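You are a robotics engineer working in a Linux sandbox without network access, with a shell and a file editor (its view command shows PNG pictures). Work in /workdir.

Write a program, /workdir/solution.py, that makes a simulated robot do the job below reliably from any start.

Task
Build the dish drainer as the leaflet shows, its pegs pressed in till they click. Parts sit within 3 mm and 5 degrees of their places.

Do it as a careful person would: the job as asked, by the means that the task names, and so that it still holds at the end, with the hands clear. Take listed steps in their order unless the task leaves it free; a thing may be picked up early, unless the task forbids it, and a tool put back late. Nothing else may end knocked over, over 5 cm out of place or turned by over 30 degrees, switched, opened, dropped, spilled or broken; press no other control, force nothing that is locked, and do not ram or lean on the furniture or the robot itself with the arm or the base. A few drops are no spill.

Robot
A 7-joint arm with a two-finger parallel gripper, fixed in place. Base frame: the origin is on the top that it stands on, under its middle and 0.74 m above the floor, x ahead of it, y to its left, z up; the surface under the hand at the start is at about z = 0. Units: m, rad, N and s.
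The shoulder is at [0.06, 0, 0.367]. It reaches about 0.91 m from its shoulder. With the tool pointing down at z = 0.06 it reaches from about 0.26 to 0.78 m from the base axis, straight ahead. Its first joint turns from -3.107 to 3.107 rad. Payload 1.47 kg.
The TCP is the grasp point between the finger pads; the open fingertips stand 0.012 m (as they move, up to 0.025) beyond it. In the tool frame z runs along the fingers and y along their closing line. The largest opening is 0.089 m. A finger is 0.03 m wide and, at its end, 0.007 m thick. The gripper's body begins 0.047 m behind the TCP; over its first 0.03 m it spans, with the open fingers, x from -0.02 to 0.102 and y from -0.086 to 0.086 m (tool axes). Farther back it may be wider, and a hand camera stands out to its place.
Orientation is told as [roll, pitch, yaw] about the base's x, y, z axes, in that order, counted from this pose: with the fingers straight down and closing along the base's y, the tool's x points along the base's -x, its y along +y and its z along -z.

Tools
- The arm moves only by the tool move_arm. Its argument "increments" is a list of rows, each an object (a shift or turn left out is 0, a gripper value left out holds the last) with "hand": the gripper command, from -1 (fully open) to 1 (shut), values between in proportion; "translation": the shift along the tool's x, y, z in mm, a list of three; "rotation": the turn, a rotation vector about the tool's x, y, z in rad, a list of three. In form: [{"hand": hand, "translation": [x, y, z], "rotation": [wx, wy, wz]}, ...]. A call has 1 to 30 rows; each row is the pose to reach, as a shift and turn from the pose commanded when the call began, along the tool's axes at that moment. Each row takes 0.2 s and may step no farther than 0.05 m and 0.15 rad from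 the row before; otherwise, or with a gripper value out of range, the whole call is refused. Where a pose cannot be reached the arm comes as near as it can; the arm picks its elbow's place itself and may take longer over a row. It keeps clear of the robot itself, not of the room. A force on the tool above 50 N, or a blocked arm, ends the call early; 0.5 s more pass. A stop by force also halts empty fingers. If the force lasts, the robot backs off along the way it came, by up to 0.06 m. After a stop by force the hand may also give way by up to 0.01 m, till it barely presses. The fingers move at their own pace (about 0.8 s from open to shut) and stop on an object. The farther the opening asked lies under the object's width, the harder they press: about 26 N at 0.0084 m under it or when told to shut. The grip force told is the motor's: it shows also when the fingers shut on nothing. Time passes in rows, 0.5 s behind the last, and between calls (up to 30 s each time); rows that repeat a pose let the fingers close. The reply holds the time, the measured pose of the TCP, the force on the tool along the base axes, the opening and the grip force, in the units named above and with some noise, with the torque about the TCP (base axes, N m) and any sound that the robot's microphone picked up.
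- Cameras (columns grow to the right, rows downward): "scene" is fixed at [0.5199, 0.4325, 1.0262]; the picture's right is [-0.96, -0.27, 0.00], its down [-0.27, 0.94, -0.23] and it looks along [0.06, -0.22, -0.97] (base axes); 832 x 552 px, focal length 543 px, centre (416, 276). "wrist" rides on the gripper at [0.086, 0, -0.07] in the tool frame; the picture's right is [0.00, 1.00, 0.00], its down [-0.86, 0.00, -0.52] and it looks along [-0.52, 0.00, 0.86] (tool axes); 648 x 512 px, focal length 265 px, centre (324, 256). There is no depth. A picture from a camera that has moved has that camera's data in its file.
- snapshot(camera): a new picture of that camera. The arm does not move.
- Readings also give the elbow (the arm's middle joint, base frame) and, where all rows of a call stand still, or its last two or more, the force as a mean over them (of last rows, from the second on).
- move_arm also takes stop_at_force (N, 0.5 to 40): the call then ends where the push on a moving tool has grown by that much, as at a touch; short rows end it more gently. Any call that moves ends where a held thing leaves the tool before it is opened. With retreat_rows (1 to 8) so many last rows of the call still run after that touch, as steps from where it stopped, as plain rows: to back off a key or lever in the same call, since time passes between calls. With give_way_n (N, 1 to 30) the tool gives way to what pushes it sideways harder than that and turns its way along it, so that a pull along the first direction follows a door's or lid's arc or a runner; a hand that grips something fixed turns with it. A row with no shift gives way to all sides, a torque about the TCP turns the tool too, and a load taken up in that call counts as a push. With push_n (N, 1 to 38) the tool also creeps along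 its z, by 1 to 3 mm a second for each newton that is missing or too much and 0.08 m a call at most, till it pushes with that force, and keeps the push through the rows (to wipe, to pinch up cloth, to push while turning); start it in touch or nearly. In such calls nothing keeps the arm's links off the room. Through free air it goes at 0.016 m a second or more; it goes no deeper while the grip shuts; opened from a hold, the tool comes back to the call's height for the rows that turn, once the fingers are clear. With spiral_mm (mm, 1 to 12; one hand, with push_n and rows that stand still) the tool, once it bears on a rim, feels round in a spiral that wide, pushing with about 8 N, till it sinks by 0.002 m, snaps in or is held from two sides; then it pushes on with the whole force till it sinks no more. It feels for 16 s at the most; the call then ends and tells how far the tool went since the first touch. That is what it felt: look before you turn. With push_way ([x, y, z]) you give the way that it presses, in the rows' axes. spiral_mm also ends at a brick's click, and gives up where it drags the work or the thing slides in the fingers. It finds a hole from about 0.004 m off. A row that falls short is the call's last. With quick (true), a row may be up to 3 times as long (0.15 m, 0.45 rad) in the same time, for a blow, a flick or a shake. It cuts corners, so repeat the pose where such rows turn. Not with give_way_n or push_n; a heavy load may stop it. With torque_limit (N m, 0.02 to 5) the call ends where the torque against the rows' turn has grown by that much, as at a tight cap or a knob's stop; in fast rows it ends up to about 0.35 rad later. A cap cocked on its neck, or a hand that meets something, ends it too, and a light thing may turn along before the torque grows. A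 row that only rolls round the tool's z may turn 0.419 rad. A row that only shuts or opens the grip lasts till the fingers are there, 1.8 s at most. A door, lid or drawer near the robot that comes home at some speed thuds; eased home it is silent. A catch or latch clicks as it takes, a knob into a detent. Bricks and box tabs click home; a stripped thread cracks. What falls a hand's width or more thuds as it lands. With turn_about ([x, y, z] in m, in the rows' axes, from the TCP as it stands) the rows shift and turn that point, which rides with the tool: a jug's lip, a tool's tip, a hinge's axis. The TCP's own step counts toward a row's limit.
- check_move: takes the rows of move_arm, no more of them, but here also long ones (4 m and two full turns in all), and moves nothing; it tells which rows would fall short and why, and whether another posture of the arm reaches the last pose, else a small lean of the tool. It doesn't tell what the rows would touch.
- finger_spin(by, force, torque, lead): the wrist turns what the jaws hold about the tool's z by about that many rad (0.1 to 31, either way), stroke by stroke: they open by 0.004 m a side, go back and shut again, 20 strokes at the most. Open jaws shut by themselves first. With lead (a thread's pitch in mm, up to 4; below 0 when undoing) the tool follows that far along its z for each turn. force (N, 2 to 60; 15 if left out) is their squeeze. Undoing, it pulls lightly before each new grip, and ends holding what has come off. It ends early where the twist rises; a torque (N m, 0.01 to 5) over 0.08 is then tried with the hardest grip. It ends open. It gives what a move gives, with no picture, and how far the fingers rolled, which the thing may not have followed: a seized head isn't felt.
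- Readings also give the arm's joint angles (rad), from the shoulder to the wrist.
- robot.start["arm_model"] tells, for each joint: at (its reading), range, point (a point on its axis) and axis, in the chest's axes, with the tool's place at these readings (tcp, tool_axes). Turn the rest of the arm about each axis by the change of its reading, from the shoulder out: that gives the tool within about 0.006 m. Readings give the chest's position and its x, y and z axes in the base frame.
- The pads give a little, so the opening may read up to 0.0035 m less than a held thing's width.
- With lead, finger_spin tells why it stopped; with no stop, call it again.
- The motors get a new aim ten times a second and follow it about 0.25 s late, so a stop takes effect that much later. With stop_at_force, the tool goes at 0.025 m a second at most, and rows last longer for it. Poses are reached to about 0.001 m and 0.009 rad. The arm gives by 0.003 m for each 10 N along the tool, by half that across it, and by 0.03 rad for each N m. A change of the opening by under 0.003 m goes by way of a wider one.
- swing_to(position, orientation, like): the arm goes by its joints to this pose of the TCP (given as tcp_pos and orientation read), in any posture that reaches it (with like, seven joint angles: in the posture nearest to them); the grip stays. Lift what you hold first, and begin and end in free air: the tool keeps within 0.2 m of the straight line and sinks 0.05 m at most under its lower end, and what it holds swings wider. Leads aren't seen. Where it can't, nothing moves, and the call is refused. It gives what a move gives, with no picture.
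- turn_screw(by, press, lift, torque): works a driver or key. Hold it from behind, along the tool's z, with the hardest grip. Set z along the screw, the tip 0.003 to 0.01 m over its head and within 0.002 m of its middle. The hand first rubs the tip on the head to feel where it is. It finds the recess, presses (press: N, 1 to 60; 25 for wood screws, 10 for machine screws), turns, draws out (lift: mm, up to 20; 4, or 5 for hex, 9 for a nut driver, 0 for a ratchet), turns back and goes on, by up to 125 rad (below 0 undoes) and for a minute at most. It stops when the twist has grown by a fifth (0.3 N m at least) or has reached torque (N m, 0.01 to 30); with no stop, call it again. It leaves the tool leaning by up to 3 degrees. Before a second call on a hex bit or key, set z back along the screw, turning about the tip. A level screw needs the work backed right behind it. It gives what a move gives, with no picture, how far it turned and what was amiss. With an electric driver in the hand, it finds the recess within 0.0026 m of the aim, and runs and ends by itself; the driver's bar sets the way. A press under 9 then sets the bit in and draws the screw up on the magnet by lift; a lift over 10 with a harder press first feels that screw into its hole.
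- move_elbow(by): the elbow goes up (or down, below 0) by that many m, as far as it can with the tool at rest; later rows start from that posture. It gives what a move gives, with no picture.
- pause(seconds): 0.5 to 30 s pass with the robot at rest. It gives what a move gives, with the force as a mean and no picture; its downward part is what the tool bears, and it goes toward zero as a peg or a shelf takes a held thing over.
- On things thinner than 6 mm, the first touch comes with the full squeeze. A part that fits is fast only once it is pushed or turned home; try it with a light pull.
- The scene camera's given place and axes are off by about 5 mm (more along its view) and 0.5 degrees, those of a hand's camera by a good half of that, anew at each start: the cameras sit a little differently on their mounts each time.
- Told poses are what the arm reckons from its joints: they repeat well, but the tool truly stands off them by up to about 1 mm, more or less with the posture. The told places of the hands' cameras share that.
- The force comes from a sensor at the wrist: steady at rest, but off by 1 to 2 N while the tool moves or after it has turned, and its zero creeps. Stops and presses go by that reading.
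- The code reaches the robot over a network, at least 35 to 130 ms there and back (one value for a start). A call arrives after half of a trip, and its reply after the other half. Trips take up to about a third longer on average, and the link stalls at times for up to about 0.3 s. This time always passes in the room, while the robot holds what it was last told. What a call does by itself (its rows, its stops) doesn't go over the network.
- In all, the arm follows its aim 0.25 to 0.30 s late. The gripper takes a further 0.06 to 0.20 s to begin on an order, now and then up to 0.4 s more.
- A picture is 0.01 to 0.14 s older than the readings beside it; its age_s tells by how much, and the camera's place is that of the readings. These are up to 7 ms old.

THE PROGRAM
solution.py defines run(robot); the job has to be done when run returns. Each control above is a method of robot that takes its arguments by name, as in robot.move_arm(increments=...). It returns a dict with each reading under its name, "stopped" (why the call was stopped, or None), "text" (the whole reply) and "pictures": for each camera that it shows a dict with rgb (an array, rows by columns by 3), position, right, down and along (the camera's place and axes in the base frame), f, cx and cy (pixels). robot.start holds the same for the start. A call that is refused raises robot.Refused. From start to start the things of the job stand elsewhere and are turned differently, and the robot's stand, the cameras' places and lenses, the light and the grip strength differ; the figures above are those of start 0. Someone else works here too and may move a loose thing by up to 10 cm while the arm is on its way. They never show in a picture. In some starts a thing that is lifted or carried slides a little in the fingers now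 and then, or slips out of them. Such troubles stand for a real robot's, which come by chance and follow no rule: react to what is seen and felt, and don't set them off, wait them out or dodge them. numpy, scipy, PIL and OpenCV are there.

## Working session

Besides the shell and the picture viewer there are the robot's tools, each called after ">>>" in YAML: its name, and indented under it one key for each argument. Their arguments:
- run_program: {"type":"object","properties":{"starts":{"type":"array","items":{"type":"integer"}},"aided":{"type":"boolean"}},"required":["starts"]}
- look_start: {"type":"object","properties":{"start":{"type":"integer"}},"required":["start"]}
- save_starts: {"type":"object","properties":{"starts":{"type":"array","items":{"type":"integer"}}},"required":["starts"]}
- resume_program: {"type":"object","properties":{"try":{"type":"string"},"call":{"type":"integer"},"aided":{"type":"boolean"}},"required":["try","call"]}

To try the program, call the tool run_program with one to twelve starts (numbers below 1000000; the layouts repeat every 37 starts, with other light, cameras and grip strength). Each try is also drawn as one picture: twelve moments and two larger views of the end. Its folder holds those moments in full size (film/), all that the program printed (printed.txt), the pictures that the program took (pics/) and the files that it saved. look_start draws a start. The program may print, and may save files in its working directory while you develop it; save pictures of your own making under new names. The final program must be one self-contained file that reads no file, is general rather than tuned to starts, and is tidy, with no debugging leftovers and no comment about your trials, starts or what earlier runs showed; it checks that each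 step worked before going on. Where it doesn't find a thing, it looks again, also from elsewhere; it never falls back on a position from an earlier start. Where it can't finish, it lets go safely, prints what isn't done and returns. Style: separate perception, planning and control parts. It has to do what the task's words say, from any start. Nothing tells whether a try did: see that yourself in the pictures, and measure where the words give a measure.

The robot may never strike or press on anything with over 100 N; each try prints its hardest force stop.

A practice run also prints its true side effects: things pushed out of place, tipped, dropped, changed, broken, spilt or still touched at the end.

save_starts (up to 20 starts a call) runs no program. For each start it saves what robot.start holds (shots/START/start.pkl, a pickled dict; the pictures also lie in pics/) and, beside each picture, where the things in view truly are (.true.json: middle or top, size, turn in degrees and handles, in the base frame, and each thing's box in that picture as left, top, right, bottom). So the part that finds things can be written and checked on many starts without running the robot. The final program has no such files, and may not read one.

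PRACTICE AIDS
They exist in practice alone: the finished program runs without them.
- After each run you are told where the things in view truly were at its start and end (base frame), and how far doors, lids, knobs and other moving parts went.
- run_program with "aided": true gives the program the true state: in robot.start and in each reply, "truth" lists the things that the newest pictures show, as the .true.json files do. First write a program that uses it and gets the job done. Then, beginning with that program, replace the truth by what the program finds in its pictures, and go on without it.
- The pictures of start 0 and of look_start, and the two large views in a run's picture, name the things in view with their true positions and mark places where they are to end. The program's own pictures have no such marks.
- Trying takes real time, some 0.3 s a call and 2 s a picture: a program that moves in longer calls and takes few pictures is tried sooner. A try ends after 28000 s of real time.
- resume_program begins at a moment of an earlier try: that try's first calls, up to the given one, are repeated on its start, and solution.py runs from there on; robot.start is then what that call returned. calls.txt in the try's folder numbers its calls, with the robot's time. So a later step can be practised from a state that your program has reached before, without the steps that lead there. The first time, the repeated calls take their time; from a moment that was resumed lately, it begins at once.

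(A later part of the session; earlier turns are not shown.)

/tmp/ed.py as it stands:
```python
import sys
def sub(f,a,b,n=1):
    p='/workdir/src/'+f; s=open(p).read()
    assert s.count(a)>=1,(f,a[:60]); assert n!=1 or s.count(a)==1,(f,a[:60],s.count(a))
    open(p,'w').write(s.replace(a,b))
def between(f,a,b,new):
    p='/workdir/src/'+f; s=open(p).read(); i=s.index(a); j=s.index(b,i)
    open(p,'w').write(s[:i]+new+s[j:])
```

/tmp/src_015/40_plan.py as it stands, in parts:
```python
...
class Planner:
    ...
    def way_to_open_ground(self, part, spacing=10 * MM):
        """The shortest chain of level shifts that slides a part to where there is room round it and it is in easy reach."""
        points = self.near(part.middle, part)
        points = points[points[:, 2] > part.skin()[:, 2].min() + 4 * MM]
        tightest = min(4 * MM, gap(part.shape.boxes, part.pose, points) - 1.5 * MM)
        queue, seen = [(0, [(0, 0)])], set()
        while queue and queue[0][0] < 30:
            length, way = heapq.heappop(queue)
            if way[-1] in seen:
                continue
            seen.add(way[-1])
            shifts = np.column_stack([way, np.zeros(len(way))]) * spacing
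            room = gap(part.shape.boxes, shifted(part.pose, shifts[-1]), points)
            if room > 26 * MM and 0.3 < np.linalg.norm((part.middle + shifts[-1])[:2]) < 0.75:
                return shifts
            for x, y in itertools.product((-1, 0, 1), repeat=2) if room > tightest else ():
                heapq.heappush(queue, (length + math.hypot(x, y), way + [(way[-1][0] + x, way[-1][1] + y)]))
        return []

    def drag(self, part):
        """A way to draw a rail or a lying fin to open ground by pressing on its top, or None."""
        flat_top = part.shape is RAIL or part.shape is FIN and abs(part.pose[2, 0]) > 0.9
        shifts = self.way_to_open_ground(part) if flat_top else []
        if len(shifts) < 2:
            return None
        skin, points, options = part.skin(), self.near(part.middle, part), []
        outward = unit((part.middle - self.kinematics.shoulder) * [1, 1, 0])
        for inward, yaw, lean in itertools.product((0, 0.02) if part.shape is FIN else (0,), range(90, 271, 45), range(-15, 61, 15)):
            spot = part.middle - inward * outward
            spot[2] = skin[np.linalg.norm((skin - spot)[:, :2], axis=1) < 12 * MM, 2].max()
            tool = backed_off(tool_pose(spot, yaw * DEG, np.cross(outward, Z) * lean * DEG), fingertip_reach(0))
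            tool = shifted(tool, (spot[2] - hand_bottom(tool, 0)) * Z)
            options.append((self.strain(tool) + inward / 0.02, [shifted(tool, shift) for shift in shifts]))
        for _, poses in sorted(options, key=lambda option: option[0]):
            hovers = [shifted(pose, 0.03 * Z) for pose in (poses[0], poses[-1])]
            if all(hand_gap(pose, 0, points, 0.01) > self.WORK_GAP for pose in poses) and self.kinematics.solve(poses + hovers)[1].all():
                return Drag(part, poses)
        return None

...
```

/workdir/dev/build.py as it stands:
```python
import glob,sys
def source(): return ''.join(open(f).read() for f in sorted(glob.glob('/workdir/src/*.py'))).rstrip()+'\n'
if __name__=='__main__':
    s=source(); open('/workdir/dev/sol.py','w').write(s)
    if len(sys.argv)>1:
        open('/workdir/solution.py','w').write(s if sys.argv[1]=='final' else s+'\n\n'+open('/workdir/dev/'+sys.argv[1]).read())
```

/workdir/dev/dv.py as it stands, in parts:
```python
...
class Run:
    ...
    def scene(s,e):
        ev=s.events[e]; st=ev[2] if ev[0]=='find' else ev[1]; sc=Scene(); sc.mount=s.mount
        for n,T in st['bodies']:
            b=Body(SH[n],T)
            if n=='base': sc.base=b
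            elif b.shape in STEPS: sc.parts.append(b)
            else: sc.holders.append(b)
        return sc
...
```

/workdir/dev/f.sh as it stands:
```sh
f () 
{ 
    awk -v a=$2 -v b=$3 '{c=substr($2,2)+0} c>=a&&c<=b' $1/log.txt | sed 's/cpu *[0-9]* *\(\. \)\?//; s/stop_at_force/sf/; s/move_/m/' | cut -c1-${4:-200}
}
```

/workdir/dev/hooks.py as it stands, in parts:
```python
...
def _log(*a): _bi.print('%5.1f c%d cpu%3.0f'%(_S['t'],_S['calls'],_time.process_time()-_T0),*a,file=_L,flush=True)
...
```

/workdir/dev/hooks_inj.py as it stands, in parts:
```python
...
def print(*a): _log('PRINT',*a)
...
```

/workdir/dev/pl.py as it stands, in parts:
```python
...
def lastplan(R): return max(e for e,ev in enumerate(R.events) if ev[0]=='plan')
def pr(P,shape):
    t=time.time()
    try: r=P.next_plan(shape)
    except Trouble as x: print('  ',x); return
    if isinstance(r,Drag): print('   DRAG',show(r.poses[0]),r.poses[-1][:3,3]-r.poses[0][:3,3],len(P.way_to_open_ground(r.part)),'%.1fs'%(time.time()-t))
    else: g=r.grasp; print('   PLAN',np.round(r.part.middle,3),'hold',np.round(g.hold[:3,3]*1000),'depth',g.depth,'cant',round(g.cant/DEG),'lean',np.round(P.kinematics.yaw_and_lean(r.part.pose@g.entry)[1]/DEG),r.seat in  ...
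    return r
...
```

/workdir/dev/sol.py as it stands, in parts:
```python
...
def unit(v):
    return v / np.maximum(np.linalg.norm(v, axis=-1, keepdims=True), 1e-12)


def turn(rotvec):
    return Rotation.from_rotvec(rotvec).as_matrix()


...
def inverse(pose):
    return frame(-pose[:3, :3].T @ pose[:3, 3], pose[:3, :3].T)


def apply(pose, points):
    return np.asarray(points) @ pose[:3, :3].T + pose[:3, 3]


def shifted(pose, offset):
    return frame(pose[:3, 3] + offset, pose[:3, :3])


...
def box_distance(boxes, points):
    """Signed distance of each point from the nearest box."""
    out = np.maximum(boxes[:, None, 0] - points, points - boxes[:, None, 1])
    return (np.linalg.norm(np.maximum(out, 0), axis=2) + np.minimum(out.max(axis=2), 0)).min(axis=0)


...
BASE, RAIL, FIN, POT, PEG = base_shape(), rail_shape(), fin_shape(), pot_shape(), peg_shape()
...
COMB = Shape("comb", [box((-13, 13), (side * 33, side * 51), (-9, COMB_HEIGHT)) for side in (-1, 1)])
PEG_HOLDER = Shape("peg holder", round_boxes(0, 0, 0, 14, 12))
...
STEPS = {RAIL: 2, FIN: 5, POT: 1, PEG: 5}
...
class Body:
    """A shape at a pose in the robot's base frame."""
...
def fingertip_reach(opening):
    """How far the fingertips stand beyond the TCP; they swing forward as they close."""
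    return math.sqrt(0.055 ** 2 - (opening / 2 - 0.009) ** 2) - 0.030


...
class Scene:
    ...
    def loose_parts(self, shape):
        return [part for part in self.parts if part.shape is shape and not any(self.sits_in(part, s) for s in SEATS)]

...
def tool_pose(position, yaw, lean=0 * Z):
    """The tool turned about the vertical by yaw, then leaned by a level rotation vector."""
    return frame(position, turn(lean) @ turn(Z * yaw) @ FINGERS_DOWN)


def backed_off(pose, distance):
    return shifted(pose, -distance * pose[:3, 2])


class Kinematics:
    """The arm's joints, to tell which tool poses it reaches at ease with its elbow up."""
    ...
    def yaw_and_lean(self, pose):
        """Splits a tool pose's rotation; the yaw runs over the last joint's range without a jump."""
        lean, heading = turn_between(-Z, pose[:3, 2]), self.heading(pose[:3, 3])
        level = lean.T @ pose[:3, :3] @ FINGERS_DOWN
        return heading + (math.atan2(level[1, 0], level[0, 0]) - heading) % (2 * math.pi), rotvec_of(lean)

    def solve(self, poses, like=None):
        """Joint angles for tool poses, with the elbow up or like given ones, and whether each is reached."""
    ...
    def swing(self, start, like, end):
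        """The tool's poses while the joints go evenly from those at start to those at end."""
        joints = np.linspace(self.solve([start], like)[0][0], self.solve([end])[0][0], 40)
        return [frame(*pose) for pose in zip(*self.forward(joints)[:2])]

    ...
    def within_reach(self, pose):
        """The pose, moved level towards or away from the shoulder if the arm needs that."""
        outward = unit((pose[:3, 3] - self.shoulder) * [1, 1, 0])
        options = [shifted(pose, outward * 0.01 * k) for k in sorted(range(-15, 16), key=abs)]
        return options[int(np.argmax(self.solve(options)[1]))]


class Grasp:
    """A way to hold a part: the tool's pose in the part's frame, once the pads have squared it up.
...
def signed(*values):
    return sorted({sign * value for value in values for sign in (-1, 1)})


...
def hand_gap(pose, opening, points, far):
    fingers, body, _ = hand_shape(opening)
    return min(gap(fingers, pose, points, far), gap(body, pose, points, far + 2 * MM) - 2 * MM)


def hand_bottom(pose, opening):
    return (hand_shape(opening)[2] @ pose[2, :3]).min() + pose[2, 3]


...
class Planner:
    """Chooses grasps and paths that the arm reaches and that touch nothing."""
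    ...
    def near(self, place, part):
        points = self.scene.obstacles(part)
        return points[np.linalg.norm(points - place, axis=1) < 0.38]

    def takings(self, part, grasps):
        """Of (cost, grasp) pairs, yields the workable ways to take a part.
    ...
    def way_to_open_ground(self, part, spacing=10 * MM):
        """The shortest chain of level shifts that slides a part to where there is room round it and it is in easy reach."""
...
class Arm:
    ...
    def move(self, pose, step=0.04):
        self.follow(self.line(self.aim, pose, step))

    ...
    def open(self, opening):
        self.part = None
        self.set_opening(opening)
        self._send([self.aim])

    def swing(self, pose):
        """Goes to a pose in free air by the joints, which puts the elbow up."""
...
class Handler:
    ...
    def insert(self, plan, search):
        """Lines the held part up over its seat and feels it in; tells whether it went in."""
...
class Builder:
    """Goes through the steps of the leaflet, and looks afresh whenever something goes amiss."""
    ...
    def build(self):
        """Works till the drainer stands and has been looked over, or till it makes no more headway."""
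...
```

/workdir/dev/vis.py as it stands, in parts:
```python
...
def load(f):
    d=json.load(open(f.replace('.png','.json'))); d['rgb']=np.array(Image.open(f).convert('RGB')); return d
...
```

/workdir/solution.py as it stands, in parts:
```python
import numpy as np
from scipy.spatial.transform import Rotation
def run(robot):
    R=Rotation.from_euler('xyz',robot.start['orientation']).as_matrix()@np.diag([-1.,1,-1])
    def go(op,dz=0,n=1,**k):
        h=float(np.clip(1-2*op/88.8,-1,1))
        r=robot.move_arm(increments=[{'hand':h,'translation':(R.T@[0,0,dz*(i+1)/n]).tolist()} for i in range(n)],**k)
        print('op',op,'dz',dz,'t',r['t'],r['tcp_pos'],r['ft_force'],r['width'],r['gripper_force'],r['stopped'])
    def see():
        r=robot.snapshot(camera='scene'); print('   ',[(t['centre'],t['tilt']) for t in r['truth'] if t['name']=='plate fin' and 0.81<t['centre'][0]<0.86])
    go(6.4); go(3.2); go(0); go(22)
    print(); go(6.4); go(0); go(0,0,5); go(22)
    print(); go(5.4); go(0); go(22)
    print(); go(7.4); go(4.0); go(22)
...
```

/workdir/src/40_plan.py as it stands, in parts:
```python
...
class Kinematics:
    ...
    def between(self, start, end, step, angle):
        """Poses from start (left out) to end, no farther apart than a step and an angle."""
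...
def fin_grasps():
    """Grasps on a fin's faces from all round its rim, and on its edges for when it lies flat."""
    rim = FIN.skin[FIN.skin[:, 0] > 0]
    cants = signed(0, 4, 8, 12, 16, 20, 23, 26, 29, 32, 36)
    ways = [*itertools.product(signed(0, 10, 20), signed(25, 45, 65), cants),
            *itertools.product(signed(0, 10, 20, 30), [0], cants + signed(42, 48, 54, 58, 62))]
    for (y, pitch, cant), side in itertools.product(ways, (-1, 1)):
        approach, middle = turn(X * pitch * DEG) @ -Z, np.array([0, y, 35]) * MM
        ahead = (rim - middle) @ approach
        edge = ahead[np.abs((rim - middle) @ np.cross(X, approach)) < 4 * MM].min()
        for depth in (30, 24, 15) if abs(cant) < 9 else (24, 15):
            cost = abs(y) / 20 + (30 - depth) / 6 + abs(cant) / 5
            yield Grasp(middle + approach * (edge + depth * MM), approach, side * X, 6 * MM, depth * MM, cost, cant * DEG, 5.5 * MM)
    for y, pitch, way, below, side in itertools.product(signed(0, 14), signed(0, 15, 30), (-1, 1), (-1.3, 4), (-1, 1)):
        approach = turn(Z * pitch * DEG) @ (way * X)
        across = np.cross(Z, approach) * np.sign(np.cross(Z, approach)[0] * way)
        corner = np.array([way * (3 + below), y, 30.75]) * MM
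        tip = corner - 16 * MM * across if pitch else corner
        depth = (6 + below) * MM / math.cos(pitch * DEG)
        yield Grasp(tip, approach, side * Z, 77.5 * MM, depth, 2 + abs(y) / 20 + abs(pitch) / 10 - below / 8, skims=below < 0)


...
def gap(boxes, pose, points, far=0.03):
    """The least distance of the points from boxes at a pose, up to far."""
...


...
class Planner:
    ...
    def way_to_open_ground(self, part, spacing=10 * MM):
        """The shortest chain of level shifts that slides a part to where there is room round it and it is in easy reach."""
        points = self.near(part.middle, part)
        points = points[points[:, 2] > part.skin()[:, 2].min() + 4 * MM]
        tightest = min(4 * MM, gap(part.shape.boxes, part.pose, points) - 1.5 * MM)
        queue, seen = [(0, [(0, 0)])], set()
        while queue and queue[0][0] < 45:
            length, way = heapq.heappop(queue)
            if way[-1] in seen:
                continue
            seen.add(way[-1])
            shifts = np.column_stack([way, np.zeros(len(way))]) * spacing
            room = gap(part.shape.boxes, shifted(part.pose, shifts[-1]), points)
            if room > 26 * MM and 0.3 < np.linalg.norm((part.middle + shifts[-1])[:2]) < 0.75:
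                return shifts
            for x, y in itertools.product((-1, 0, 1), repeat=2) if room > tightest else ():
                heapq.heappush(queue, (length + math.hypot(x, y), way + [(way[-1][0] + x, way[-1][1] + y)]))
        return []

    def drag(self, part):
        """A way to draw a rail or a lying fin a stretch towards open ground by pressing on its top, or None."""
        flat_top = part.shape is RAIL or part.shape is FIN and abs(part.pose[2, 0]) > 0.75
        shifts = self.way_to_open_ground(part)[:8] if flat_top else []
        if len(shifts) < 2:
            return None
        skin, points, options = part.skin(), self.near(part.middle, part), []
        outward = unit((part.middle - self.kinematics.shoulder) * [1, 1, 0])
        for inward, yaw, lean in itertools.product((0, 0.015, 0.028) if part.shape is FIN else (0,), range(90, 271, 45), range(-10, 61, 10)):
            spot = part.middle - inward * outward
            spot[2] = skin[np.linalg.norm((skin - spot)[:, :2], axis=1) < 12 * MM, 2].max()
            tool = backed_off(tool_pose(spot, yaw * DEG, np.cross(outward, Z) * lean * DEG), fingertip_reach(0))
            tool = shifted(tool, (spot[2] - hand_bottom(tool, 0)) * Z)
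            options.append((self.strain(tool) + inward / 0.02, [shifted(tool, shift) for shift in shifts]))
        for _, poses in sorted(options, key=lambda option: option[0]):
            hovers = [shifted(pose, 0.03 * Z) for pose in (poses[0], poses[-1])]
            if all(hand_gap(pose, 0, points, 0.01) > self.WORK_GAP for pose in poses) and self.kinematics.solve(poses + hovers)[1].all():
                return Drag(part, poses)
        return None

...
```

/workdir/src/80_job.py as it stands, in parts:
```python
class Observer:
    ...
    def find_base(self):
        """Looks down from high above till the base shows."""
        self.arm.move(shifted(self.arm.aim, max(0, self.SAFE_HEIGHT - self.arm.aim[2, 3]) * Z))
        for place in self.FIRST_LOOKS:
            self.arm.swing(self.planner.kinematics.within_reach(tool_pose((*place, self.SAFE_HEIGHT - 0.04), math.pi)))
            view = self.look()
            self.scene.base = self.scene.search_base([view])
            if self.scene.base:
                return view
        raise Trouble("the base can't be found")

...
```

```bash
cat > /tmp/t5.py <<'E'
from pl import *
for d in ('015_start13','015_start5'):
    R=Run(d); sc=R.scene(lastplan(R)); P=Planner(Kinematics(R.start),sc); part=sc.loose_parts(FIN)[0]
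    W=P.way_to_open_ground(part); print(np.round(W[:,:2]*100).astype(int).tolist()); shifts=W[:8]
    skin, points = part.skin(), P.near(part.middle, part)
    outward = unit((part.middle - P.kinematics.shoulder) * [1, 1, 0])
    for inward, yaw, lean in itertools.product((0.015,0.028), (90,180), range(40, 61, 10)):
        spot = part.middle - inward * outward
        spot[2] = skin[np.linalg.norm((skin - spot)[:, :2], axis=1) < 12 * MM, 2].max()
        tool = backed_off(tool_pose(spot, yaw * DEG, np.cross(outward, Z) * lean * DEG), fingertip_reach(0))
        tool = shifted(tool, (spot[2] - hand_bottom(tool, 0)) * Z)
        poses=[shifted(tool,s) for s in shifts]
        print(inward,yaw,lean,np.round(tool[:3,3],3),[round(hand_gap(p,0,points,0.01)*1000) for p in poses],P.kinematics.solve(poses)[1].astype(int))
E
cd /workdir/dev; ./py /tmp/t5.py
```

```text
[[0, 0], [0, 1], [0, 2], [0, 3], [0, 4], [0, 5], [0, 6], [0, 7], [1, 8], [0, 9], [0, 10], [-1, 11], [-2, 11], [-3, 11], [-4, 11], [-5, 11], [-6, 11], [-7, 11], [-8, 11], [-9, 11], [-10, 11], [-11, 11], [-12, 11], [-13, 11], [-14, 11], [-15, 11], [-16, 12], [-17, 13], [-18, 14], [-19, 15]]
0.015 90 40 [0.894 0.001 0.037] [7, 1, 1, 1, 1, 1, 1, 6] [0 0 0 0 0 0 0 0]
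0.015 90 50 [0.891 0.001 0.035] [1, -5, -5, -7, -8, -5, -5, 0] [1 1 1 1 1 1 1 1]
0.015 90 60 [0.888 0.001 0.042] [-6, -8, -9, -9, -9, -9, -9, -6] [1 1 1 1 1 1 1 1]
0.015 180 40 [0.894 0.001 0.043] [10, 5, 1, 1, 1, 1, 2, 10] [1 1 1 1 1 0 0 0]
0.015 180 50 [0.891 0.001 0.042] [10, 5, -2, -2, -2, -2, 2, 10] [1 1 1 1 1 1 1 1]
0.015 180 60 [0.888 0.001 0.04 ] [5, 4, -5, -5, -4, -5, 2, 5] [1 1 1 1 1 1 1 1]
0.028 90 40 [0.881 0.001 0.039] [8, 1, -5, -5, -5, -5, -1, 8] [1 1 1 1 1 1 1 1]
0.028 90 50 [0.878 0.001 0.037] [2, -6, -6, -7, -7, -6, -6, 0] [1 1 1 1 1 1 1 1]
0.028 90 60 [0.875 0.001 0.044] [-4, -8, -8, -8, -8, -8, -8, -4] [1 1 1 1 1 1 1 1]
0.028 180 40 [0.881 0.001 0.045] [10, 5, -4, -4, -4, -4, 2, 10] [1 1 1 1 1 1 1 1]
0.028 180 50 [0.878 0.001 0.044] [10, 5, -5, -5, -5, -5, 2, 10] [1 1 1 1 1 1 1 1]
0.028 180 60 [0.875 0.001 0.042] [7, 4, -5, -6, -5, -5, 2, 6] [1 1 1 1 1 1 1 1]
[[0, 0], [0, 1], [0, 2], [0, 3], [0, 4], [0, 5], [0, 6], [0, 7], [0, 8], [-1, 9], [-1, 10], [-2, 11], [-3, 11], [-4, 12], [-5, 12], [-6, 12], [-7, 12], [-8, 12], [-9, 12], [-10, 12], [-11, 12], [-12, 12], [-13, 12], [-14, 12], [-15, 12], [-16, 12], [-17, 12], [-18, 13], [-19, 14], [-20, 15], [-21, 16], [-22, 17]]
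0.015 90 40 [0.901 0.05  0.037] [7, 4, 0, -1, -1, -1, 2, 3] [0 0 0 0 0 0 0 0]
0.015 90 50 [0.898 0.05  0.035] [-2, -5, -7, -9, -8, -8, -8, -3] [1 0 0 0 0 0 0 0]
0.015 90 60 [0.896 0.05  0.042] [-5, -6, -10, -10, -10, -10, -10, -7] [1 1 1 0 0 0 0 0]
0.015 180 40 [0.901 0.05  0.042] [10, 7, 4, 4, 4, 4, 4, 10] [0 0 0 0 0 0 0 0]
0.015 180 50 [0.898 0.05  0.041] [10, 6, 1, 0, 0, 0, 1, 7] [1 1 1 1 0 0 0 0]
0.015 180 60 [0.896 0.05  0.039] [0, 0, -3, -3, -4, -4, 0, 1] [1 0 0 0 0 0 0 0]
0.028 90 40 [0.888 0.049 0.039] [9, 3, -4, -5, -5, -5, -3, 5] [1 1 1 1 1 0 0 0]
0.028 90 50 [0.885 0.049 0.037] [-1, -5, -5, -7, -8, -7, -6, -3] [1 1 1 1 1 1 1 1]
0.028 90 60 [0.883 0.049 0.043] [-5, -4, -11, -11, -11, -11, -10, -6] [1 1 1 1 1 1 1 1]
0.028 180 40 [0.888 0.049 0.044] [10, 6, -4, -5, -5, -5, 1, 10] [1 1 1 1 1 1 1 0]
0.028 180 50 [0.885 0.049 0.043] [10, 6, -4, -5, -6, -5, 1, 9] [1 1 1 1 1 1 1 1]
0.028 180 60 [0.883 0.049 0.041] [3, 3, -4, -5, -6, -5, 0, 2] [1 1 1 1 1 1 1 1]
```

```bash
cat > /tmp/e3.py <<'E'
import sys; sys.path.insert(0,'/tmp')
from ed import *
sub('40_plan.py','queue[0][0] < 45','queue[0][0] < 30')
sub('40_plan.py','(0, 0.015, 0.028) if part.shape is FIN','(0, 0.02) if part.shape is FIN')
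sub('40_plan.py','cost = abs(y) / 20 + (30 - depth) / 6 + abs(cant) / 5','cost = abs(y) / 12 + (30 - depth) / 6 + abs(cant) / 5 + max(0, abs(cant) - 45) / 3')
sub('40_plan.py','''        points = self.near(part.middle, part)
        points = points[points[:, 2] > part.skin()[:, 2].min() + 4 * MM]
        tightest = min(4 * MM, gap(part.shape.boxes, part.pose, points) - 1.5 * MM)
''','''        points, raised = self.near(part.middle, part), shifted(part.pose, 5 * MM * Z)
        points = points[points[:, 2] > part.skin()[:, 2].min() + 4 * MM]
        tightest = min(4 * MM, max(0.5 * MM, gap(part.shape.boxes, raised, points) - 3 * MM))
''')
sub('40_plan.py','room = gap(part.shape.boxes, shifted(part.pose, shifts[-1]), points)','room = gap(part.shape.boxes, shifted(raised, shifts[-1]), points)')
E
python3 /tmp/e3.py; cd /workdir/dev; ./py pl.py | head -24;  cat > /tmp/t5.py <<'E'
from pl import *
R=Run('015_start4'); sc=R.scene(lastplan(R)); P=Planner(Kinematics(R.start),sc); part=sc.loose_parts(FIN)[0]
print(np.round(P.way_to_open_ground(part)*100).astype(int).tolist())
for dy in (-0.07,-0.05,-0.03,0.03,0.05,0.07,0.1,0.14):
    p0=part.pose; part.pose=shifted(p0,dy*Y); print(dy); pr(P,FIN); part.pose=p0
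E
./py /tmp/t5.py
```

```text
3878
015_start4 62
   no loose fin can be taken
015_start13 72
   no loose fin can be taken
015_start13 29
   PLAN [ 0.775 -0.007  0.034] hold [ 0.  0. 79.] depth 0.015 cant -58 lean [ -0. -33.   0.] True 0.5s
015_start5 80
   no loose fin can be taken
015_start5 61
   DRAG [866.91  56.15  66.76] [-171.91    0.    -45.95] [-0.07 -0.02  0.  ] 14 1.7s
015_start5 17
   PLAN [0.646 0.019 0.053] hold [  0. -20.  79.] depth 0.015 cant 42 lean [ -2. -48.   0.] True 1.9s
015_start5 37
   PLAN [0.774 0.046 0.034] hold [ 0.  0. 70.] depth 0.024 cant 62 lean [  0. -28.   0.] True 0.5s
015_start0 41
   PLAN [0.809 0.144 0.034] hold [ 0.  0. 79.] depth 0.015 cant 42 lean [  0. -48.   0.] True 0.3s
015_start1 41
   PLAN [0.815 0.095 0.034] hold [ 0.  0. 79.] depth 0.015 cant 42 lean [ -0. -49.   0.] True 0.3s
015_start9 35
   PLAN [ 0.685 -0.002  0.031] hold [ 0.  0. 70.] depth 0.024 cant -36 lean [  1. -20.   0.] True 2.7s
015_start9 45
   PLAN [0.802 0.041 0.034] hold [ 0.  0. 79.] depth 0.015 cant 48 lean [ -3. -42.   0.] True 0.3s
014_start8
[]
-0.07
   PLAN [ 0.69  -0.023  0.029] hold [  0. -63.  64.] depth 0.015 cant -36 lean [47. -1.  0.] True 6.5s
-0.05
   no loose fin can be taken
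-0.03
   no loose fin can be taken
0.03
   PLAN [0.69  0.077 0.029] hold [ 0. 68. 67.] depth 0.015 cant 36 lean [-47.  -1.   0.] True 5.2s
0.05
   PLAN [0.69  0.097 0.029] hold [ 0. 54. 79.] depth 0.015 cant 0 lean [-53. -46.   0.] True 3.4s
0.07
   PLAN [0.69  0.117 0.029] hold [ 0. 27. 72.] depth 0.024 cant 4 lean [-29. -53.   0.] True 1.3s
0.1
   PLAN [0.69  0.147 0.029] hold [ 0. 20. 64.] depth 0.03 cant 4 lean [ -0. -57.   0.] True 0.6s
0.14
   PLAN [0.69  0.187 0.029] hold [ 0.  0. 64.] depth 0.03 cant 0 lean [ -0. -61.   0.] True 0.5s
```

```bash
cat > /tmp/t5.py <<'E'
from pl import *
R=Run('015_start4'); sc=R.scene(lastplan(R)); P=Planner(Kinematics(R.start),sc); part=sc.loose_parts(FIN)[0]
pts=P.near(part.middle,part); pts=pts[pts[:,2]>part.skin()[:,2].min()+4*MM]
for s in ([0,0],[10,0],[-10,0],[0,10],[0,-10],[0,20],[0,30],[0,50],[0,70],[0,100],[0,150]):
    pose=shifted(part.pose,np.array([*s,5])*MM); dd=box_distance(FIN.boxes,apply(inverse(pose),pts)); print(s,round(dd.min()*1000,1),np.round(pts[dd.argmin()],3))
print(COMB.boxes)
E
cd /workdir/dev; ./py /tmp/t5.py
```

```text
[0, 0] 2.0 [0.721 0.096 0.023]
[10, 0] -3.0 [0.721 0.012 0.023]
[-10, 0] -2.4 [0.649 0.049 0.051]
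[0, 10] -2.4 [0.721 0.082 0.018]
[0, -10] -2.4 [0.721 0.012 0.018]
[0, 20] -2.4 [0.721 0.091 0.018]
[0, 30] -2.4 [0.721 0.096 0.018]
[0, 50] -2.4 [0.721 0.096 0.018]
[0, 70] -2.3 [0.721 0.096 0.018]
[0, 100] 2.3 [0.721 0.096 0.023]
[0, 150] 11.8 [0.682 0.132 0.022]
[[[-0.013 -0.051 -0.009]
  [ 0.013 -0.033  0.015]]

 [[-0.013  0.033 -0.009]
  [ 0.013  0.051  0.015]]]
```

```bash
cat > /tmp/t5.py <<'E'
from pl import *
R=Run('015_start4'); sc=R.scene(lastplan(R)); P=Planner(Kinematics(R.start),sc); part=sc.loose_parts(FIN)[0]
rim = FIN.skin[FIN.skin[:, 0] > 0]; G=[]
for y,zm,pitch,cant,side,depth,room in itertools.product(signed(0,15,30,45),(35,),signed(0,25,45,65,80,90),signed(0,12,23,29,36,42,48,54,62),(1,-1),(15,10),(5.5,3)):
    approach, middle = turn(X * pitch * DEG) @ -Z, np.array([0, y, zm]) * MM
    ahead = (rim - middle) @ approach
    edge = ahead[np.abs((rim - middle) @ np.cross(X, approach)) < 4 * MM].min()
    g=Grasp(middle + approach * (edge + depth * MM), approach, side * X, 6 * MM, depth * MM, 0, cant * DEG, room * MM); g.k=(y,pitch,cant,side,depth,room); G.append(g)
for c,tool,g in P.takings(part,[(0,g) for g in G]):
    print(g.k,round(c,1),np.round(P.kinematics.yaw_and_lean(tool)[1]/DEG))
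E
cd /workdir/dev; ./py /tmp/t5.py | head -50
```

```text
(-45, 0, 62, 1, 15, 3) 1.4 [0. 1. 0.]
(-45, 0, -62, -1, 15, 3) 1.4 [0. 1. 0.]
(-30, 25, -62, -1, 15, 3) 1.5 [12.  3.  0.]
(0, -25, 62, 1, 10, 5.5) 1.5 [-11.   3.   0.]
(0, -25, 62, 1, 15, 5.5) 1.6 [-11.   3.   0.]
(-30, 25, -62, -1, 10, 3) 1.6 [12.  3.  0.]
(-30, 25, -62, -1, 15, 5.5) 1.7 [12.  3.  0.]
(0, -25, 62, 1, 10, 3) 1.7 [-11.   3.   0.]
(-30, 25, 62, 1, 15, 3) 1.6 [12.  3.  0.]
(-30, 25, 62, 1, 10, 3) 1.7 [12.  3.  0.]
(-30, 25, 62, 1, 15, 5.5) 1.8 [12.  3.  0.]
(0, -25, -62, -1, 10, 5.5) 1.6 [-11.   3.   0.]
(0, -25, -62, -1, 15, 5.5) 1.7 [-11.   3.   0.]
(0, -25, -62, -1, 10, 3) 1.8 [-11.   3.   0.]
(-15, -45, 62, 1, 10, 3) 2.1 [-19.   8.   0.]
(-15, 45, -62, -1, 10, 3) 1.8 [20.  8.  0.]
(0, 45, -62, -1, 15, 3) 1.8 [20.  8.  0.]
(0, 45, -62, -1, 10, 3) 1.8 [20.  8.  0.]
(-15, 45, -62, -1, 10, 5.5) 1.8 [20.  8.  0.]
(0, 45, -62, -1, 15, 5.5) 2.0 [20.  8.  0.]
(0, 45, -62, -1, 10, 5.5) 2.0 [20.  8.  0.]
(-15, 45, -62, -1, 15, 5.5) 2.2 [20.  8.  0.]
(-15, 45, -62, -1, 15, 3) 2.2 [20.  8.  0.]
(0, 45, 62, 1, 15, 3) 2.0 [20.  8.  0.]
(0, 45, 62, 1, 15, 5.5) 2.2 [20.  8.  0.]
(0, 45, 62, 1, 10, 3) 2.1 [20.  8.  0.]
(0, 45, 62, 1, 10, 5.5) 2.2 [20.  8.  0.]
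(-15, 45, 62, 1, 15, 5.5) 2.4 [20.  8.  0.]
(-15, 45, 62, 1, 15, 3) 2.5 [20.  8.  0.]
(-15, 45, 62, 1, 10, 3) 2.0 [20.  8.  0.]
(-15, 45, 62, 1, 10, 5.5) 2.1 [20.  8.  0.]
(-15, 45, -54, -1, 10, 3) 2.3 [25.  2.  0.]
(-15, 45, -54, -1, 10, 5.5) 2.3 [25.  2.  0.]
(-15, 45, 54, 1, 10, 3) 2.5 [25.  2.  0.]
(-15, 45, 54, 1, 10, 5.5) 2.5 [25.  2.  0.]
(-15, -45, -62, -1, 10, 3) 2.7 [-19.   8.   0.]
(45, 65, -62, -1, 10, 5.5) 2.4 [26. 15.  0.]
(30, 65, -62, -1, 10, 5.5) 2.4 [26. 15.  0.]
(30, 65, -62, -1, 10, 3) 2.5 [26. 15.  0.]
(45, 65, -62, -1, 15, 5.5) 2.5 [26. 15.  0.]
(45, 65, -62, -1, 15, 3) 2.5 [26. 15.  0.]
(45, 65, -62, -1, 10, 3) 2.6 [26. 15.  0.]
(15, 65, -62, -1, 10, 5.5) 2.7 [26. 15.  0.]
(15, 65, -62, -1, 10, 3) 2.7 [26. 15.  0.]
(30, 65, -62, -1, 15, 3) 2.8 [26. 15.  0.]
(45, 65, -54, -1, 10, 5.5) 2.8 [33. 10.  0.]
(45, 65, -54, -1, 10, 3) 2.9 [33. 10.  0.]
(30, 65, -54, -1, 10, 5.5) 3.0 [33. 10.  0.]
(30, 65, -54, -1, 10, 3) 3.0 [33. 10.  0.]
(45, 65, -54, -1, 15, 5.5) 3.1 [33. 10.  0.]
```

```bash
cat > /tmp/e3.py <<'E'
import sys; sys.path.insert(0,'/tmp')
from ed import *
between('40_plan.py','    cants = signed(0, 4','        approach, middle = turn(X * pitch','''    cants = signed(0, 4, 8, 12, 16, 20, 23, 26, 29, 32, 36, 42, 48, 54, 58, 62)
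    for y, pitch, cant, side in itertools.product(signed(0, 15, 30), signed(0, 25, 45, 65), cants, (-1, 1)):
''')
E
python3 /tmp/e3.py; cd /workdir/dev; ./py pl.py; ./py build.py hooks.py
```

```text
4810
015_start4 62
   PLAN [0.69  0.047 0.029] hold [ 0. 21. 80.] depth 0.015 cant 58 lean [-13.  -1.   0.] True 6.4s
015_start13 72
   no loose fin can be taken
015_start13 29
   PLAN [ 0.775 -0.007  0.034] hold [ 0.  5. 78.] depth 0.015 cant 48 lean [-18. -39.   0.] True 0.5s
015_start5 80
   no loose fin can be taken
015_start5 61
   DRAG [866.91  56.15  66.76] [-171.91    0.    -45.95] [-0.07 -0.02  0.  ] 14 1.8s
015_start5 17
   PLAN [0.646 0.019 0.053] hold [  0. -15.  79.] depth 0.015 cant 42 lean [ -2. -48.   0.] True 1.8s
015_start5 37
   PLAN [0.774 0.046 0.034] hold [ 0.  5. 78.] depth 0.015 cant 48 lean [-18. -38.   0.] True 0.7s
015_start0 41
   PLAN [0.809 0.144 0.034] hold [ 0.  0. 79.] depth 0.015 cant 42 lean [  0. -48.   0.] True 0.3s
015_start1 41
   PLAN [0.815 0.095 0.034] hold [ 0.  0. 79.] depth 0.015 cant 42 lean [ -0. -49.   0.] True 0.3s
015_start9 35
   PLAN [ 0.685 -0.002  0.031] hold [ 0.  0. 70.] depth 0.024 cant -36 lean [  1. -20.   0.] True 2.2s
015_start9 45
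   PLAN [0.802 0.041 0.034] hold [ 0.  0. 79.] depth 0.015 cant 48 lean [ -3. -42.   0.] True 0.4s
014_start8
   PLAN [0.734 0.095 0.047] hold [ 0.  0. 64.] depth 0.03 cant 0 lean [ 0. -0.  0.] True 0.7s
   PLAN [0.767 0.095 0.047] hold [ 0.  0. 64.] depth 0.03 cant 0 lean [0. 0. 0.] True 0.7s
   PLAN [0.801 0.095 0.047] hold [ 0.  0. 64.] depth 0.03 cant -8 lean [ 0. -8.  0.] True 0.9s
   PLAN [0.835 0.095 0.048] hold [ 0.  0. 70.] depth 0.024 cant -16 lean [ -0. -16.   0.] True 1.7s
   PLAN [0.869 0.095 0.047] hold [ 0.  0. 70.] depth 0.024 cant -26 lean [  0. -26.   0.] True 2.4s
014_start6
   PLAN [0.735 0.095 0.047] hold [ 0.  0. 64.] depth 0.03 cant 0 lean [ 0. -0.  0.] True 0.8s
   PLAN [0.768 0.094 0.047] hold [ 0.  0. 64.] depth 0.03 cant 0 lean [ 0. -0.  0.] True 0.7s
   PLAN [0.803 0.094 0.047] hold [ 0.  0. 64.] depth 0.03 cant -8 lean [-0. -8.  0.] True 1.0s
   PLAN [0.837 0.094 0.047] hold [ 0.  0. 70.] depth 0.024 cant -16 lean [ -0. -16.   0.] True 1.6s
   PLAN [0.871 0.095 0.046] hold [ 0.  0. 70.] depth 0.024 cant -26 lean [ -0. -26.   0.] True 2.5s
014_start22
   PLAN [0.734 0.145 0.048] hold [ 0.  0. 64.] depth 0.03 cant 0 lean [-0. -0.  0.] True 0.8s
   PLAN [0.769 0.144 0.048] hold [ 0.  0. 64.] depth 0.03 cant -4 lean [-0. -4.  0.] True 0.8s
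   PLAN [0.803 0.144 0.047] hold [  0. -15.  64.] depth 0.03 cant -8 lean [-0. -8.  0.] True 1.0s
   PLAN [0.802 0.144 0.047] hold [  0. -15.  64.] depth 0.03 cant -8 lean [-0. -8.  0.] True 1.0s
   PLAN [0.837 0.145 0.047] hold [ 0.  0. 70.] depth 0.024 cant -20 lean [ -0. -20.   0.] True 2.1s
   PLAN [0.871 0.144 0.046] hold [ 0.  0. 70.] depth 0.024 cant -29 lean [ -1. -29.   0.] True 3.0s
015_start12
   PLAN [ 0.734 -0.005  0.047] hold [ 0.  0. 64.] depth 0.03 cant 0 lean [-0. -0.  0.] True 0.7s
   PLAN [0.686 0.008 0.041] hold [ 0. 36. 80.] depth 0.015 cant -36 lean [ 32. -17.   0.] True 2.3s
   PLAN [ 0.768 -0.006  0.047] hold [ 0.  0. 64.] depth 0.03 cant 0 lean [ 0. -0.  0.] True 0.7s
   PLAN [ 0.768 -0.005  0.047] hold [ 0.  0. 64.] depth 0.03 cant 0 lean [ 0. -0.  0.] True 0.7s
   PLAN [ 0.802 -0.006  0.048] hold [ 0.  0. 64.] depth 0.03 cant 8 lean [-0. -8.  0.] True 0.9s
   PLAN [ 0.836 -0.006  0.048] hold [ 0.  0. 70.] depth 0.024 cant 16 lean [ -0. -16.   0.] True 1.7s
   PLAN [ 0.87  -0.006  0.048] hold [ 0.  0. 70.] depth 0.024 cant 23 lean [ -0. -23.   0.] True 2.1s
```

```bash
cd /workdir/dev; cat > mkstop.sh <<'E'
#!/bin/sh
# mkstop.sh N : stop after N plans were tried
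cd /workdir/dev; (cat hooks.py; cat <<EOF
class _Stop(BaseException): pass
_so=Builder.seat_one; _cnt=[0]
def _seat_one(self,shape):
    _cnt[0]+=1
    if _cnt[0]>$1: raise _Stop()
    _so(self,shape); _log('SEATED')
    if _cnt[0]>=$1: raise _Stop()
Builder.seat_one=_seat_one
_run2=run
def run(robot):
    try: _run2(robot)
    except _Stop: pass
EOF
) > hooks_stop.py; ./py build.py hooks_stop.py
E
chmod +x mkstop.sh; ./mkstop.sh 1; sed -n 173,178p ../runs/015_start5/calls.txt
```

```text
173 311.5 s move_arm
174 312.6 s move_arm
175 315.3 s move_arm
176 316.5 s move_arm
177 319.2 s swing_to
178 319.3 s snapshot
```

>>> resume_program:
  try: "015_start5"
  call: 176
  aided: true

```text
start 5: the program ran to its end; ended at 602 s after 173 calls; force stops 0; side effects: none; picture: runs/018_start5/film.png
truly, at the start (base frame, m): slotted rail middle [0.33, 0.03, 0.022], turned -90.0 degrees; slotted rail middle [0.272, 0.03, 0.022], turned -90.0 degrees; plate fin middle [0.87, 0.045, 0.048], turned -180.0 degrees; plate fin middle [0.836, 0.045, 0.048], turned -180.0 degrees; plate fin middle [0.802, 0.045, 0.048], turned -180.0 degrees; plate fin middle [0.768, 0.045, 0.048], turned -180.0 degrees; plate fin middle [0.734, 0.045, 0.048], turned -180.0 degrees; cutlery pot middle [0.198, 0.005, 0.056], turned -180.0 degrees; cup peg middle [0.43, 0.182, 0.054], turned -180.0 degrees; cup peg middle [0.372, 0.182, 0.054], turned -180.0 degrees; cup peg middle [0.314, 0.182, 0.054], turned -180.0 degrees; cup peg middle [0.256, 0.182, 0.054], turned -180.0 degrees; cup peg middle [0.198, 0.182, 0.054], turned -180.0 degrees; dish drainer leaflet middle [0.528, -0.273, 0.133], turned 179.0 degrees; drainer base middle [0.53, 0.03, 0.024],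 turned -180.0 degrees; grey work board middle [0.53, 0.065, 0.016], turned -180.0 degrees
truly, at the end (base frame, m): slotted rail middle [0.57, -0.042, 0.037], turned -180.0 degrees; slotted rail middle [0.57, 0.038, 0.037], turned 0.0 degrees; plate fin middle [0.87, 0.045, 0.048], turned -180.0 degrees; plate fin middle [0.836, 0.045, 0.048], turned -180.0 degrees; plate fin middle [0.773, 0.046, 0.035], turned 113.0 degrees; plate fin middle [0.536, -0.001, 0.066], turned -180.0 degrees; plate fin middle [0.502, -0.002, 0.066], turned -180.0 degrees; cutlery pot middle [0.198, 0.005, 0.056], turned -180.0 degrees; cup peg middle [0.43, 0.182, 0.054], turned -180.0 degrees; cup peg middle [0.372, 0.182, 0.054], turned -180.0 degrees; cup peg middle [0.314, 0.182, 0.054], turned -180.0 degrees; cup peg middle [0.256, 0.182, 0.054], turned -180.0 degrees; cup peg middle [0.198, 0.182, 0.054], turned -180.0 degrees; dish drainer leaflet middle [0.528, -0.273, 0.133], turned 179.0 degrees
```

```bash
cd /workdir/runs; grep -v "   \. " 018_start5/log.txt | head -40; head -12 018_start5/log.txt | cut -c1-200
```

```text
318.0 c1 cpu  0 PRINT Looking again: the arm fell short of its aim.
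321.6 c4 cpu  0 PRINT Looking again: the arm fell short of its aim.
326.1 c7 cpu  0 PRINT Looking again: the arm fell short of its aim.
354.3 c25 cpu  7 PRINT Looking again: the base can't be found.
383.0 c42 cpu 14 PRINT Looking again: the base can't be found.
411.8 c59 cpu 21 PRINT Looking again: the base can't be found.
439.7 c76 cpu 28 PRINT Looking again: the base can't be found.
466.5 c92 cpu 35 PRINT Looking again: the base can't be found.
494.1 c108 cpu 42 PRINT Looking again: the base can't be found.
521.8 c124 cpu 49 PRINT Looking again: the base can't be found.
548.2 c141 cpu 55 PRINT Looking again: the base can't be found.
570.7 c156 cpu 61 PRINT Looking again: the base can't be found.
596.2 c171 cpu 67 PRINT Looking again: the base can't be found.
601.7 c173 cpu 67 PRINT Not done, still to be seated: 2 x rail, 5 x fin, 1 x pot, 5 x peg.
601.7 c173 cpu 67 END
318.0 c1 cpu  0    . move_ 5  [0.7934, 0.0447, 0.3132] F [0.2, 0.3, 0.6] w 0.0889 0.1 q3 0.051 out of reach, approached as far as the arm can: row 4 (row 4: the arm is stretched; short by 0.034 m and 
318.0 c1 cpu  0 PRINT Looking again: the arm fell short of its aim.
318.9 c2 cpu  0    . move_ 1  [0.7928, 0.0446, 0.3119] F [0.0, -0.1, 0.0] w 0.0889 0.2 q3 0.051 lag [-0.6, -0.1, -1.3]
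320.7 c3 cpu  0    . move_ 10 {'stop_at_force': 20} [0.7882, 0.0438, 0.3341] F [0.0, 0.0, 0.0] w 0.0889 0.1 q3 0.035 out of reach, approached as far as the arm can: row 6 (row 6: the arm is stretched;
321.6 c4 cpu  0    . move_ 2  [0.7867, 0.0439, 0.338] F [0.2, -0.2, 0.0] w 0.0889 0.0 q3 0.026 out of reach, approached as far as the arm can: row 1 (row 1: the arm is stretched; short by 0.019 m and 
321.6 c4 cpu  0 PRINT Looking again: the arm fell short of its aim.
322.6 c5 cpu  0    . move_ 1  [0.7868, 0.0438, 0.338] F [0.2, -0.1, -0.2] w 0.0889 0.0 q3 0.026 lag [0.1, -0.1, 0.0]
325.2 c6 cpu  0    . move_ 10 {'stop_at_force': 20} [0.7811, 0.0432, 0.3593] F [-0.1, 0.3, -0.1] w 0.0889 0.1 q3 -0.117 out of reach, approached as far as the arm can: row 6 (row 6: the arm is stretch
326.1 c7 cpu  0    . move_ 1  [0.7797, 0.0443, 0.3624] F [0.1, 0.3, 0.0] w 0.0889 0.0 q3 -0.113 out of reach, approached as far as the arm can: row 1 (row 1: the arm is stretched; short by 0.017 m and
326.1 c7 cpu  0 PRINT Looking again: the arm fell short of its aim.
327.0 c8 cpu  0    . move_ 1  [0.7797, 0.0441, 0.3623] F [0.0, 0.1, 0.2] w 0.0889 0.2 q3 -0.113 lag [0.0, -0.2, -0.1]
328.7 c9 cpu  0    . move_ 9 {'stop_at_force': 20} [0.7755, 0.0443, 0.3763] F [-0.3, 0.2, 0.0] w 0.0889 0.0 q3 -0.031 out of reach, approached as far as the arm can: row 4 (row 4: the arm is stretched
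```

```bash
cd /workdir/dev; python3 - <<'E'
import sys; sys.path.insert(0,'/tmp')
from ed import *
sub('80_job.py','''        self.arm.move(shifted(self.arm.aim, max(0, self.SAFE_HEIGHT - self.arm.aim[2, 3]) * Z))
        for place in self.FIRST_LOOKS:
            self.arm.swing(self.planner.kinematics.within_reach(tool_pose((*place, self.SAFE_HEIGHT - 0.04), math.pi)))
''','''        arm, within_reach = self.arm, self.planner.kinematics.within_reach
        arm.move(shifted(arm.aim, max(0, self.SAFE_HEIGHT - arm.aim[2, 3]) * Z))
        for place in self.FIRST_LOOKS:
            arm.swing(within_reach(tool_pose((*place, self.SAFE_HEIGHT - 0.04), math.pi)))
''')
E
cat > mkres.py <<'E'
"""mkres.py RUN CALL N : dev build that restores the scene as last known before CALL and stops after N plans"""
import sys,pickle,re,subprocess
run,call,n=sys.argv[1],int(sys.argv[2]),int(sys.argv[3])
ev=pickle.load(open(f'/workdir/runs/{run}/dump.pkl','rb'))[1]
e=[int(m.group(2)) for l in open(f'/workdir/runs/{run}/log.txt') for m in [re.search(r' c(\d+) .*(?:PLAN|FOUND) e(\d+)',l)] if m and int(m.group(1))<=call][-1]
st=ev[e][2] if ev[e][0]=='find' else ev[e][1]
src=open('/workdir/dev/hooks.py').read()+f'''
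_ST={dict(mount=st['mount'].tolist(),bodies=[(a,T.tolist()) for a,T in st['bodies']])!r}
_init0=Builder.__init__
def _init(self,robot):
    _init0(self,robot); sc=self.scene; sc.mount.error=np.array(_ST['mount']); SH={{s.name:s for s in (BASE,RAIL,FIN,POT,PEG,COMB,PEG_HOLDER)}}
    for a,T in _ST['bodies']:
        b=Body(SH[a],np.array(T))
        if a=='base': sc.base=b
        else: (sc.parts if b.shape in STEPS else sc.holders).append(b)
    self.observer.calibrated=True
Builder.__init__=_init
class _Stop(BaseException): pass
_so=Builder.seat_one; _cnt=[0]
def _seat_one(self,shape):
    _cnt[0]+=1
    if _cnt[0]>{n}: raise _Stop()
    _so(self,shape); _log('SEATED')
    if _cnt[0]>={n}: raise _Stop()
Builder.seat_one=_seat_one
_run2=run
def run(robot):
    try: _run2(robot)
    except _Stop: pass
'''
open('/workdir/dev/hooks_res.py','w').write(src); subprocess.run(['/workdir/dev/py','build.py','hooks_res.py'],cwd='/workdir/dev')
E
./py mkres.py 015_start5 176 1
```

```text
(no output)
```

>>> resume_program:
  try: "015_start5"
  call: 176
  aided: true

```text
start 5: the program ran to its end; ended at 396 s after 41 calls; force stops 0; side effects: none; picture: runs/019_start5/film.png
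truly, at the start (base frame, m): slotted rail middle [0.33, 0.03, 0.022], turned -90.0 degrees; slotted rail middle [0.272, 0.03, 0.022], turned -90.0 degrees; plate fin middle [0.87, 0.045, 0.048], turned -180.0 degrees; plate fin middle [0.836, 0.045, 0.048], turned -180.0 degrees; plate fin middle [0.802, 0.045, 0.048], turned -180.0 degrees; plate fin middle [0.768, 0.045, 0.048], turned -180.0 degrees; plate fin middle [0.734, 0.045, 0.048], turned -180.0 degrees; cutlery pot middle [0.198, 0.005, 0.056], turned -180.0 degrees; cup peg middle [0.43, 0.182, 0.054], turned -180.0 degrees; cup peg middle [0.372, 0.182, 0.054], turned -180.0 degrees; cup peg middle [0.314, 0.182, 0.054], turned -180.0 degrees; cup peg middle [0.256, 0.182, 0.054], turned -180.0 degrees; cup peg middle [0.198, 0.182, 0.054], turned -180.0 degrees; dish drainer leaflet middle [0.528, -0.273, 0.133], turned 179.0 degrees; drainer base middle [0.53, 0.03, 0.024], turned -180.0 degrees; grey work board middle [0.53, 0.065, 0.016], turned -180.0 degrees
truly, at the end (base frame, m): slotted rail middle [0.57, -0.042, 0.037], turned -180.0 degrees; slotted rail middle [0.57, 0.038, 0.037], turned 0.0 degrees; plate fin middle [0.87, 0.045, 0.048], turned -180.0 degrees; plate fin middle [0.836, 0.045, 0.048], turned -180.0 degrees; plate fin middle [0.57, -0.002, 0.066], turned -180.0 degrees; plate fin middle [0.536, -0.001, 0.066], turned -180.0 degrees; plate fin middle [0.502, -0.002, 0.066], turned -180.0 degrees; cutlery pot middle [0.198, 0.005, 0.056], turned -180.0 degrees; cup peg middle [0.43, 0.182, 0.054], turned -180.0 degrees; cup peg middle [0.372, 0.182, 0.054], turned -180.0 degrees; cup peg middle [0.314, 0.182, 0.054], turned -180.0 degrees; cup peg middle [0.256,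 0.182, 0.054], turned -180.0 degrees; cup peg middle [0.198, 0.182, 0.054], turned -180.0 degrees; drainer base middle [0.53, 0.03, 0.024], turned -180.0 degrees; grey work board middle [0.53, 0.065, 0.016], turned -180.0 degrees; dish drainer leaflet middle [0.528, -0.273, 0.133], turned 179.0 degrees
```

```bash
cd /workdir/runs; . ../dev/f.sh; f 019_start5 19 60 170 | grep -v " peg \| rail \| pot "
```

```text
341.7 c19 swing 0  [0.5502, 0.0299, 0.2017] F [0.2, -0.2, 0.1] w 0.0889 0.0 q3 -0.002 lag [0.0, 0.0, 0.1]
341.7 c20 REFIT e0 refitted base 0.69 d [-0.1, 0.3, 0.4] [0.0, 0.0, 0.0] err [0.1, 0.1, -2.0] tilt 0.0/0
341.7 c20 FOUND e1 {}
341.7 c20 fin 0.84 [536.0, -1.0, 66.0] err [0.4, 0.0, -0.4] tilt 0.2/0
341.7 c20 fin 0.85 [837.0, 45.0, 46.0] err [0.9, -0.0, -1.5] tilt 0.2/0
341.7 c20 fin 0.90 [871.0, 45.0, 47.0] err [1.2, 0.2, -1.5] tilt 0.3/0
341.7 c20 fin 0.69 [502.0, -2.0, 66.0] err [0.3, -0.3, -0.4] tilt 0.0/0
341.7 c20 fin 0.86 [774.0, 46.0, 33.0] err [0.8, -0.3, -1.7] tilt 90.2/90
341.7 c20 PLAN e2 fin [774.0, 46.0, 33.0] hold [0.0, 5.0, 78.0] depth 15 cant 48 open 37 pick (245, [-18.0, -38.0]) place (270, [-25.0, 0.0]) 
367.3 c21 m 1  [0.5502, 0.0299, 0.2015] F [0.0, -0.4, 0.0] w 0.0365 0.0 q3 -0.002 lag [0.0, 0.0, -0.1]
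369.4 c22 swing 0  [0.7144, 0.0562, 0.2018] F [0.2, -0.3, -0.4] w 0.0365 0.1 q3 -0.318 lag [-0.2, 0.1, 0.2]
371.1 c23 m 4  [0.7144, 0.0558, 0.0705] F [0.4, -0.2, -0.2] w 0.0365 0.2 q3 -0.562 lag [-0.2, -0.3, 0.1]
371.1 c24 REFIT e3 check_before_taking fin 0.84 d [0.2, -0.6, 0.9] [0.0, -0.2, -0.2] err [1.0, -0.9, -0.8] tilt 90.4/90
372.8 c25 m 2  [0.7221, 0.052, 0.0622] F [-0.4, -0.1, -0.4] w 0.0365 0.0 q3 -0.559 lag [0.1, -0.0, -0.0]
374.4 c26 m 5 {'sf': 8} [0.7347, 0.0461, 0.047] F [0.3, 0.3, 0.4] w 0.0365 0.1 q3 -0.534 lag [-0.0, -0.1, 0.3]
377.9 c27 m 13 {'sf': 6} [0.7539, 0.0376, 0.1008] F [-0.4, -0.1, -0.2] w 0.0365 0.1 q3 -0.386 lag [-0.0, 0.6, 0.6]
379.4 c28 m 1  [0.7539, 0.0376, 0.1007] F [-0.1, 0.0, -0.1] w 0.0061 19.9 q3 -0.386 lag [-0.0, 0.6, 0.5]
381.2 c29 m 6 {'sf': 12} [0.7538, 0.037, 0.1278] F [0.2, 0.4, -0.7] w 0.0061 20.1 q3 -0.34 lag [-0.1, 0.0, -0.4]
385.1 c30 m 15  [0.5699, 0.0048, 0.1457] F [-0.5, 0.2, -0.4] w 0.0061 19.9 q3 0.122 lag [-0.2, 0.4, -0.1]
385.1 c31 HELD e4 fin 0.61 d [0.0, 0.2, -11.6] err [0.8, -0.3, -3.8] tilt 0.6/9
385.1 c31 REFIT e5 refitted base 0.53 d [0.7, -0.4, 0.2] [0.0, 0.0, -0.0] err [0.8, -0.3, -1.8] tilt 0.0/0
386.3 c32 m 1  [0.5709, 0.0038, 0.1459] F [-0.7, 0.4, -0.4] w 0.0061 20.3 q3 0.117 lag [0.7, 0.1, 0.2]
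387.3 c33 m 1  [0.5694, 0.0038, 0.1456] F [-0.4, 0.3, -0.4] w 0.0061 19.6 q3 0.117 lag [-0.1, 0.3, -0.1]
389.5 c34 m 5 {'sf': 8} [0.5702, 0.0035, 0.1291] F [0.2, 0.0, -0.3] w 0.0061 20.9 q3 0.11 stopped in row 5: FORCE lag [0.7, -0.0, 0.0]
390.6 c35 m 2 {'sf': 13} [0.5709, 0.0035, 0.1271] F [-1.2, -1.1, 6.2] w 0.0061 20.6 q3 0.11 lag [1.4, -0.0, 3.5]
390.6 c35 INSERT True fin [0.7, 0.1, 2.5] 
391.4 c36 m 1  [0.5704, 0.0035, 0.1274] F [0.1, 0.0, -0.6] w 0.0061 20.5 q3 0.11 lag [-0.5, 0.0, -0.2]
392.5 c37 m 1  [0.5705, 0.0033, 0.1278] F [0.0, 0.2, -0.2] w 0.0179 0.1 q3 0.11 lag [-0.4, -0.2, 0.2]
393.8 c38 m 3  [0.5704, 0.0174, 0.1578] F [-0.1, -0.2, -0.2] w 0.0179 0.1 q3 0.136 lag [-0.2, 0.2, 0.2]
394.8 c39 m 1  [0.57, 0.0174, 0.1726] F [-0.1, -0.1, 0.0] w 0.0179 0.1 q3 0.143 lag [-0.6, 0.2, -0.0]
395.9 c40 swing 0  [0.6209, 0.018, 0.1734] F [0.2, 0.0, -0.5] w 0.0179 0.0 q3 -0.044 lag [0.3, 0.5, 0.8]
395.9 c41 REFIT e6 refitted base 0.58 d [-0.4, -0.1, -0.4] [0.0, 0.0, 0.0] err [0.4, -0.4, -2.2] tilt 0.0/0
395.9 c41 REFIT e7 check_seated fin 0.73 d [0.1, -0.9, 0.7] [0.3, -0.2, -0.1] err [0.5, -0.3, -0.6] tilt 0.4/0
395.9 c41 SEATED
395.9 c41 END
```

```bash
cd /workdir/dev; ./py build.py hooks.py
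```

```text
(no output)
```

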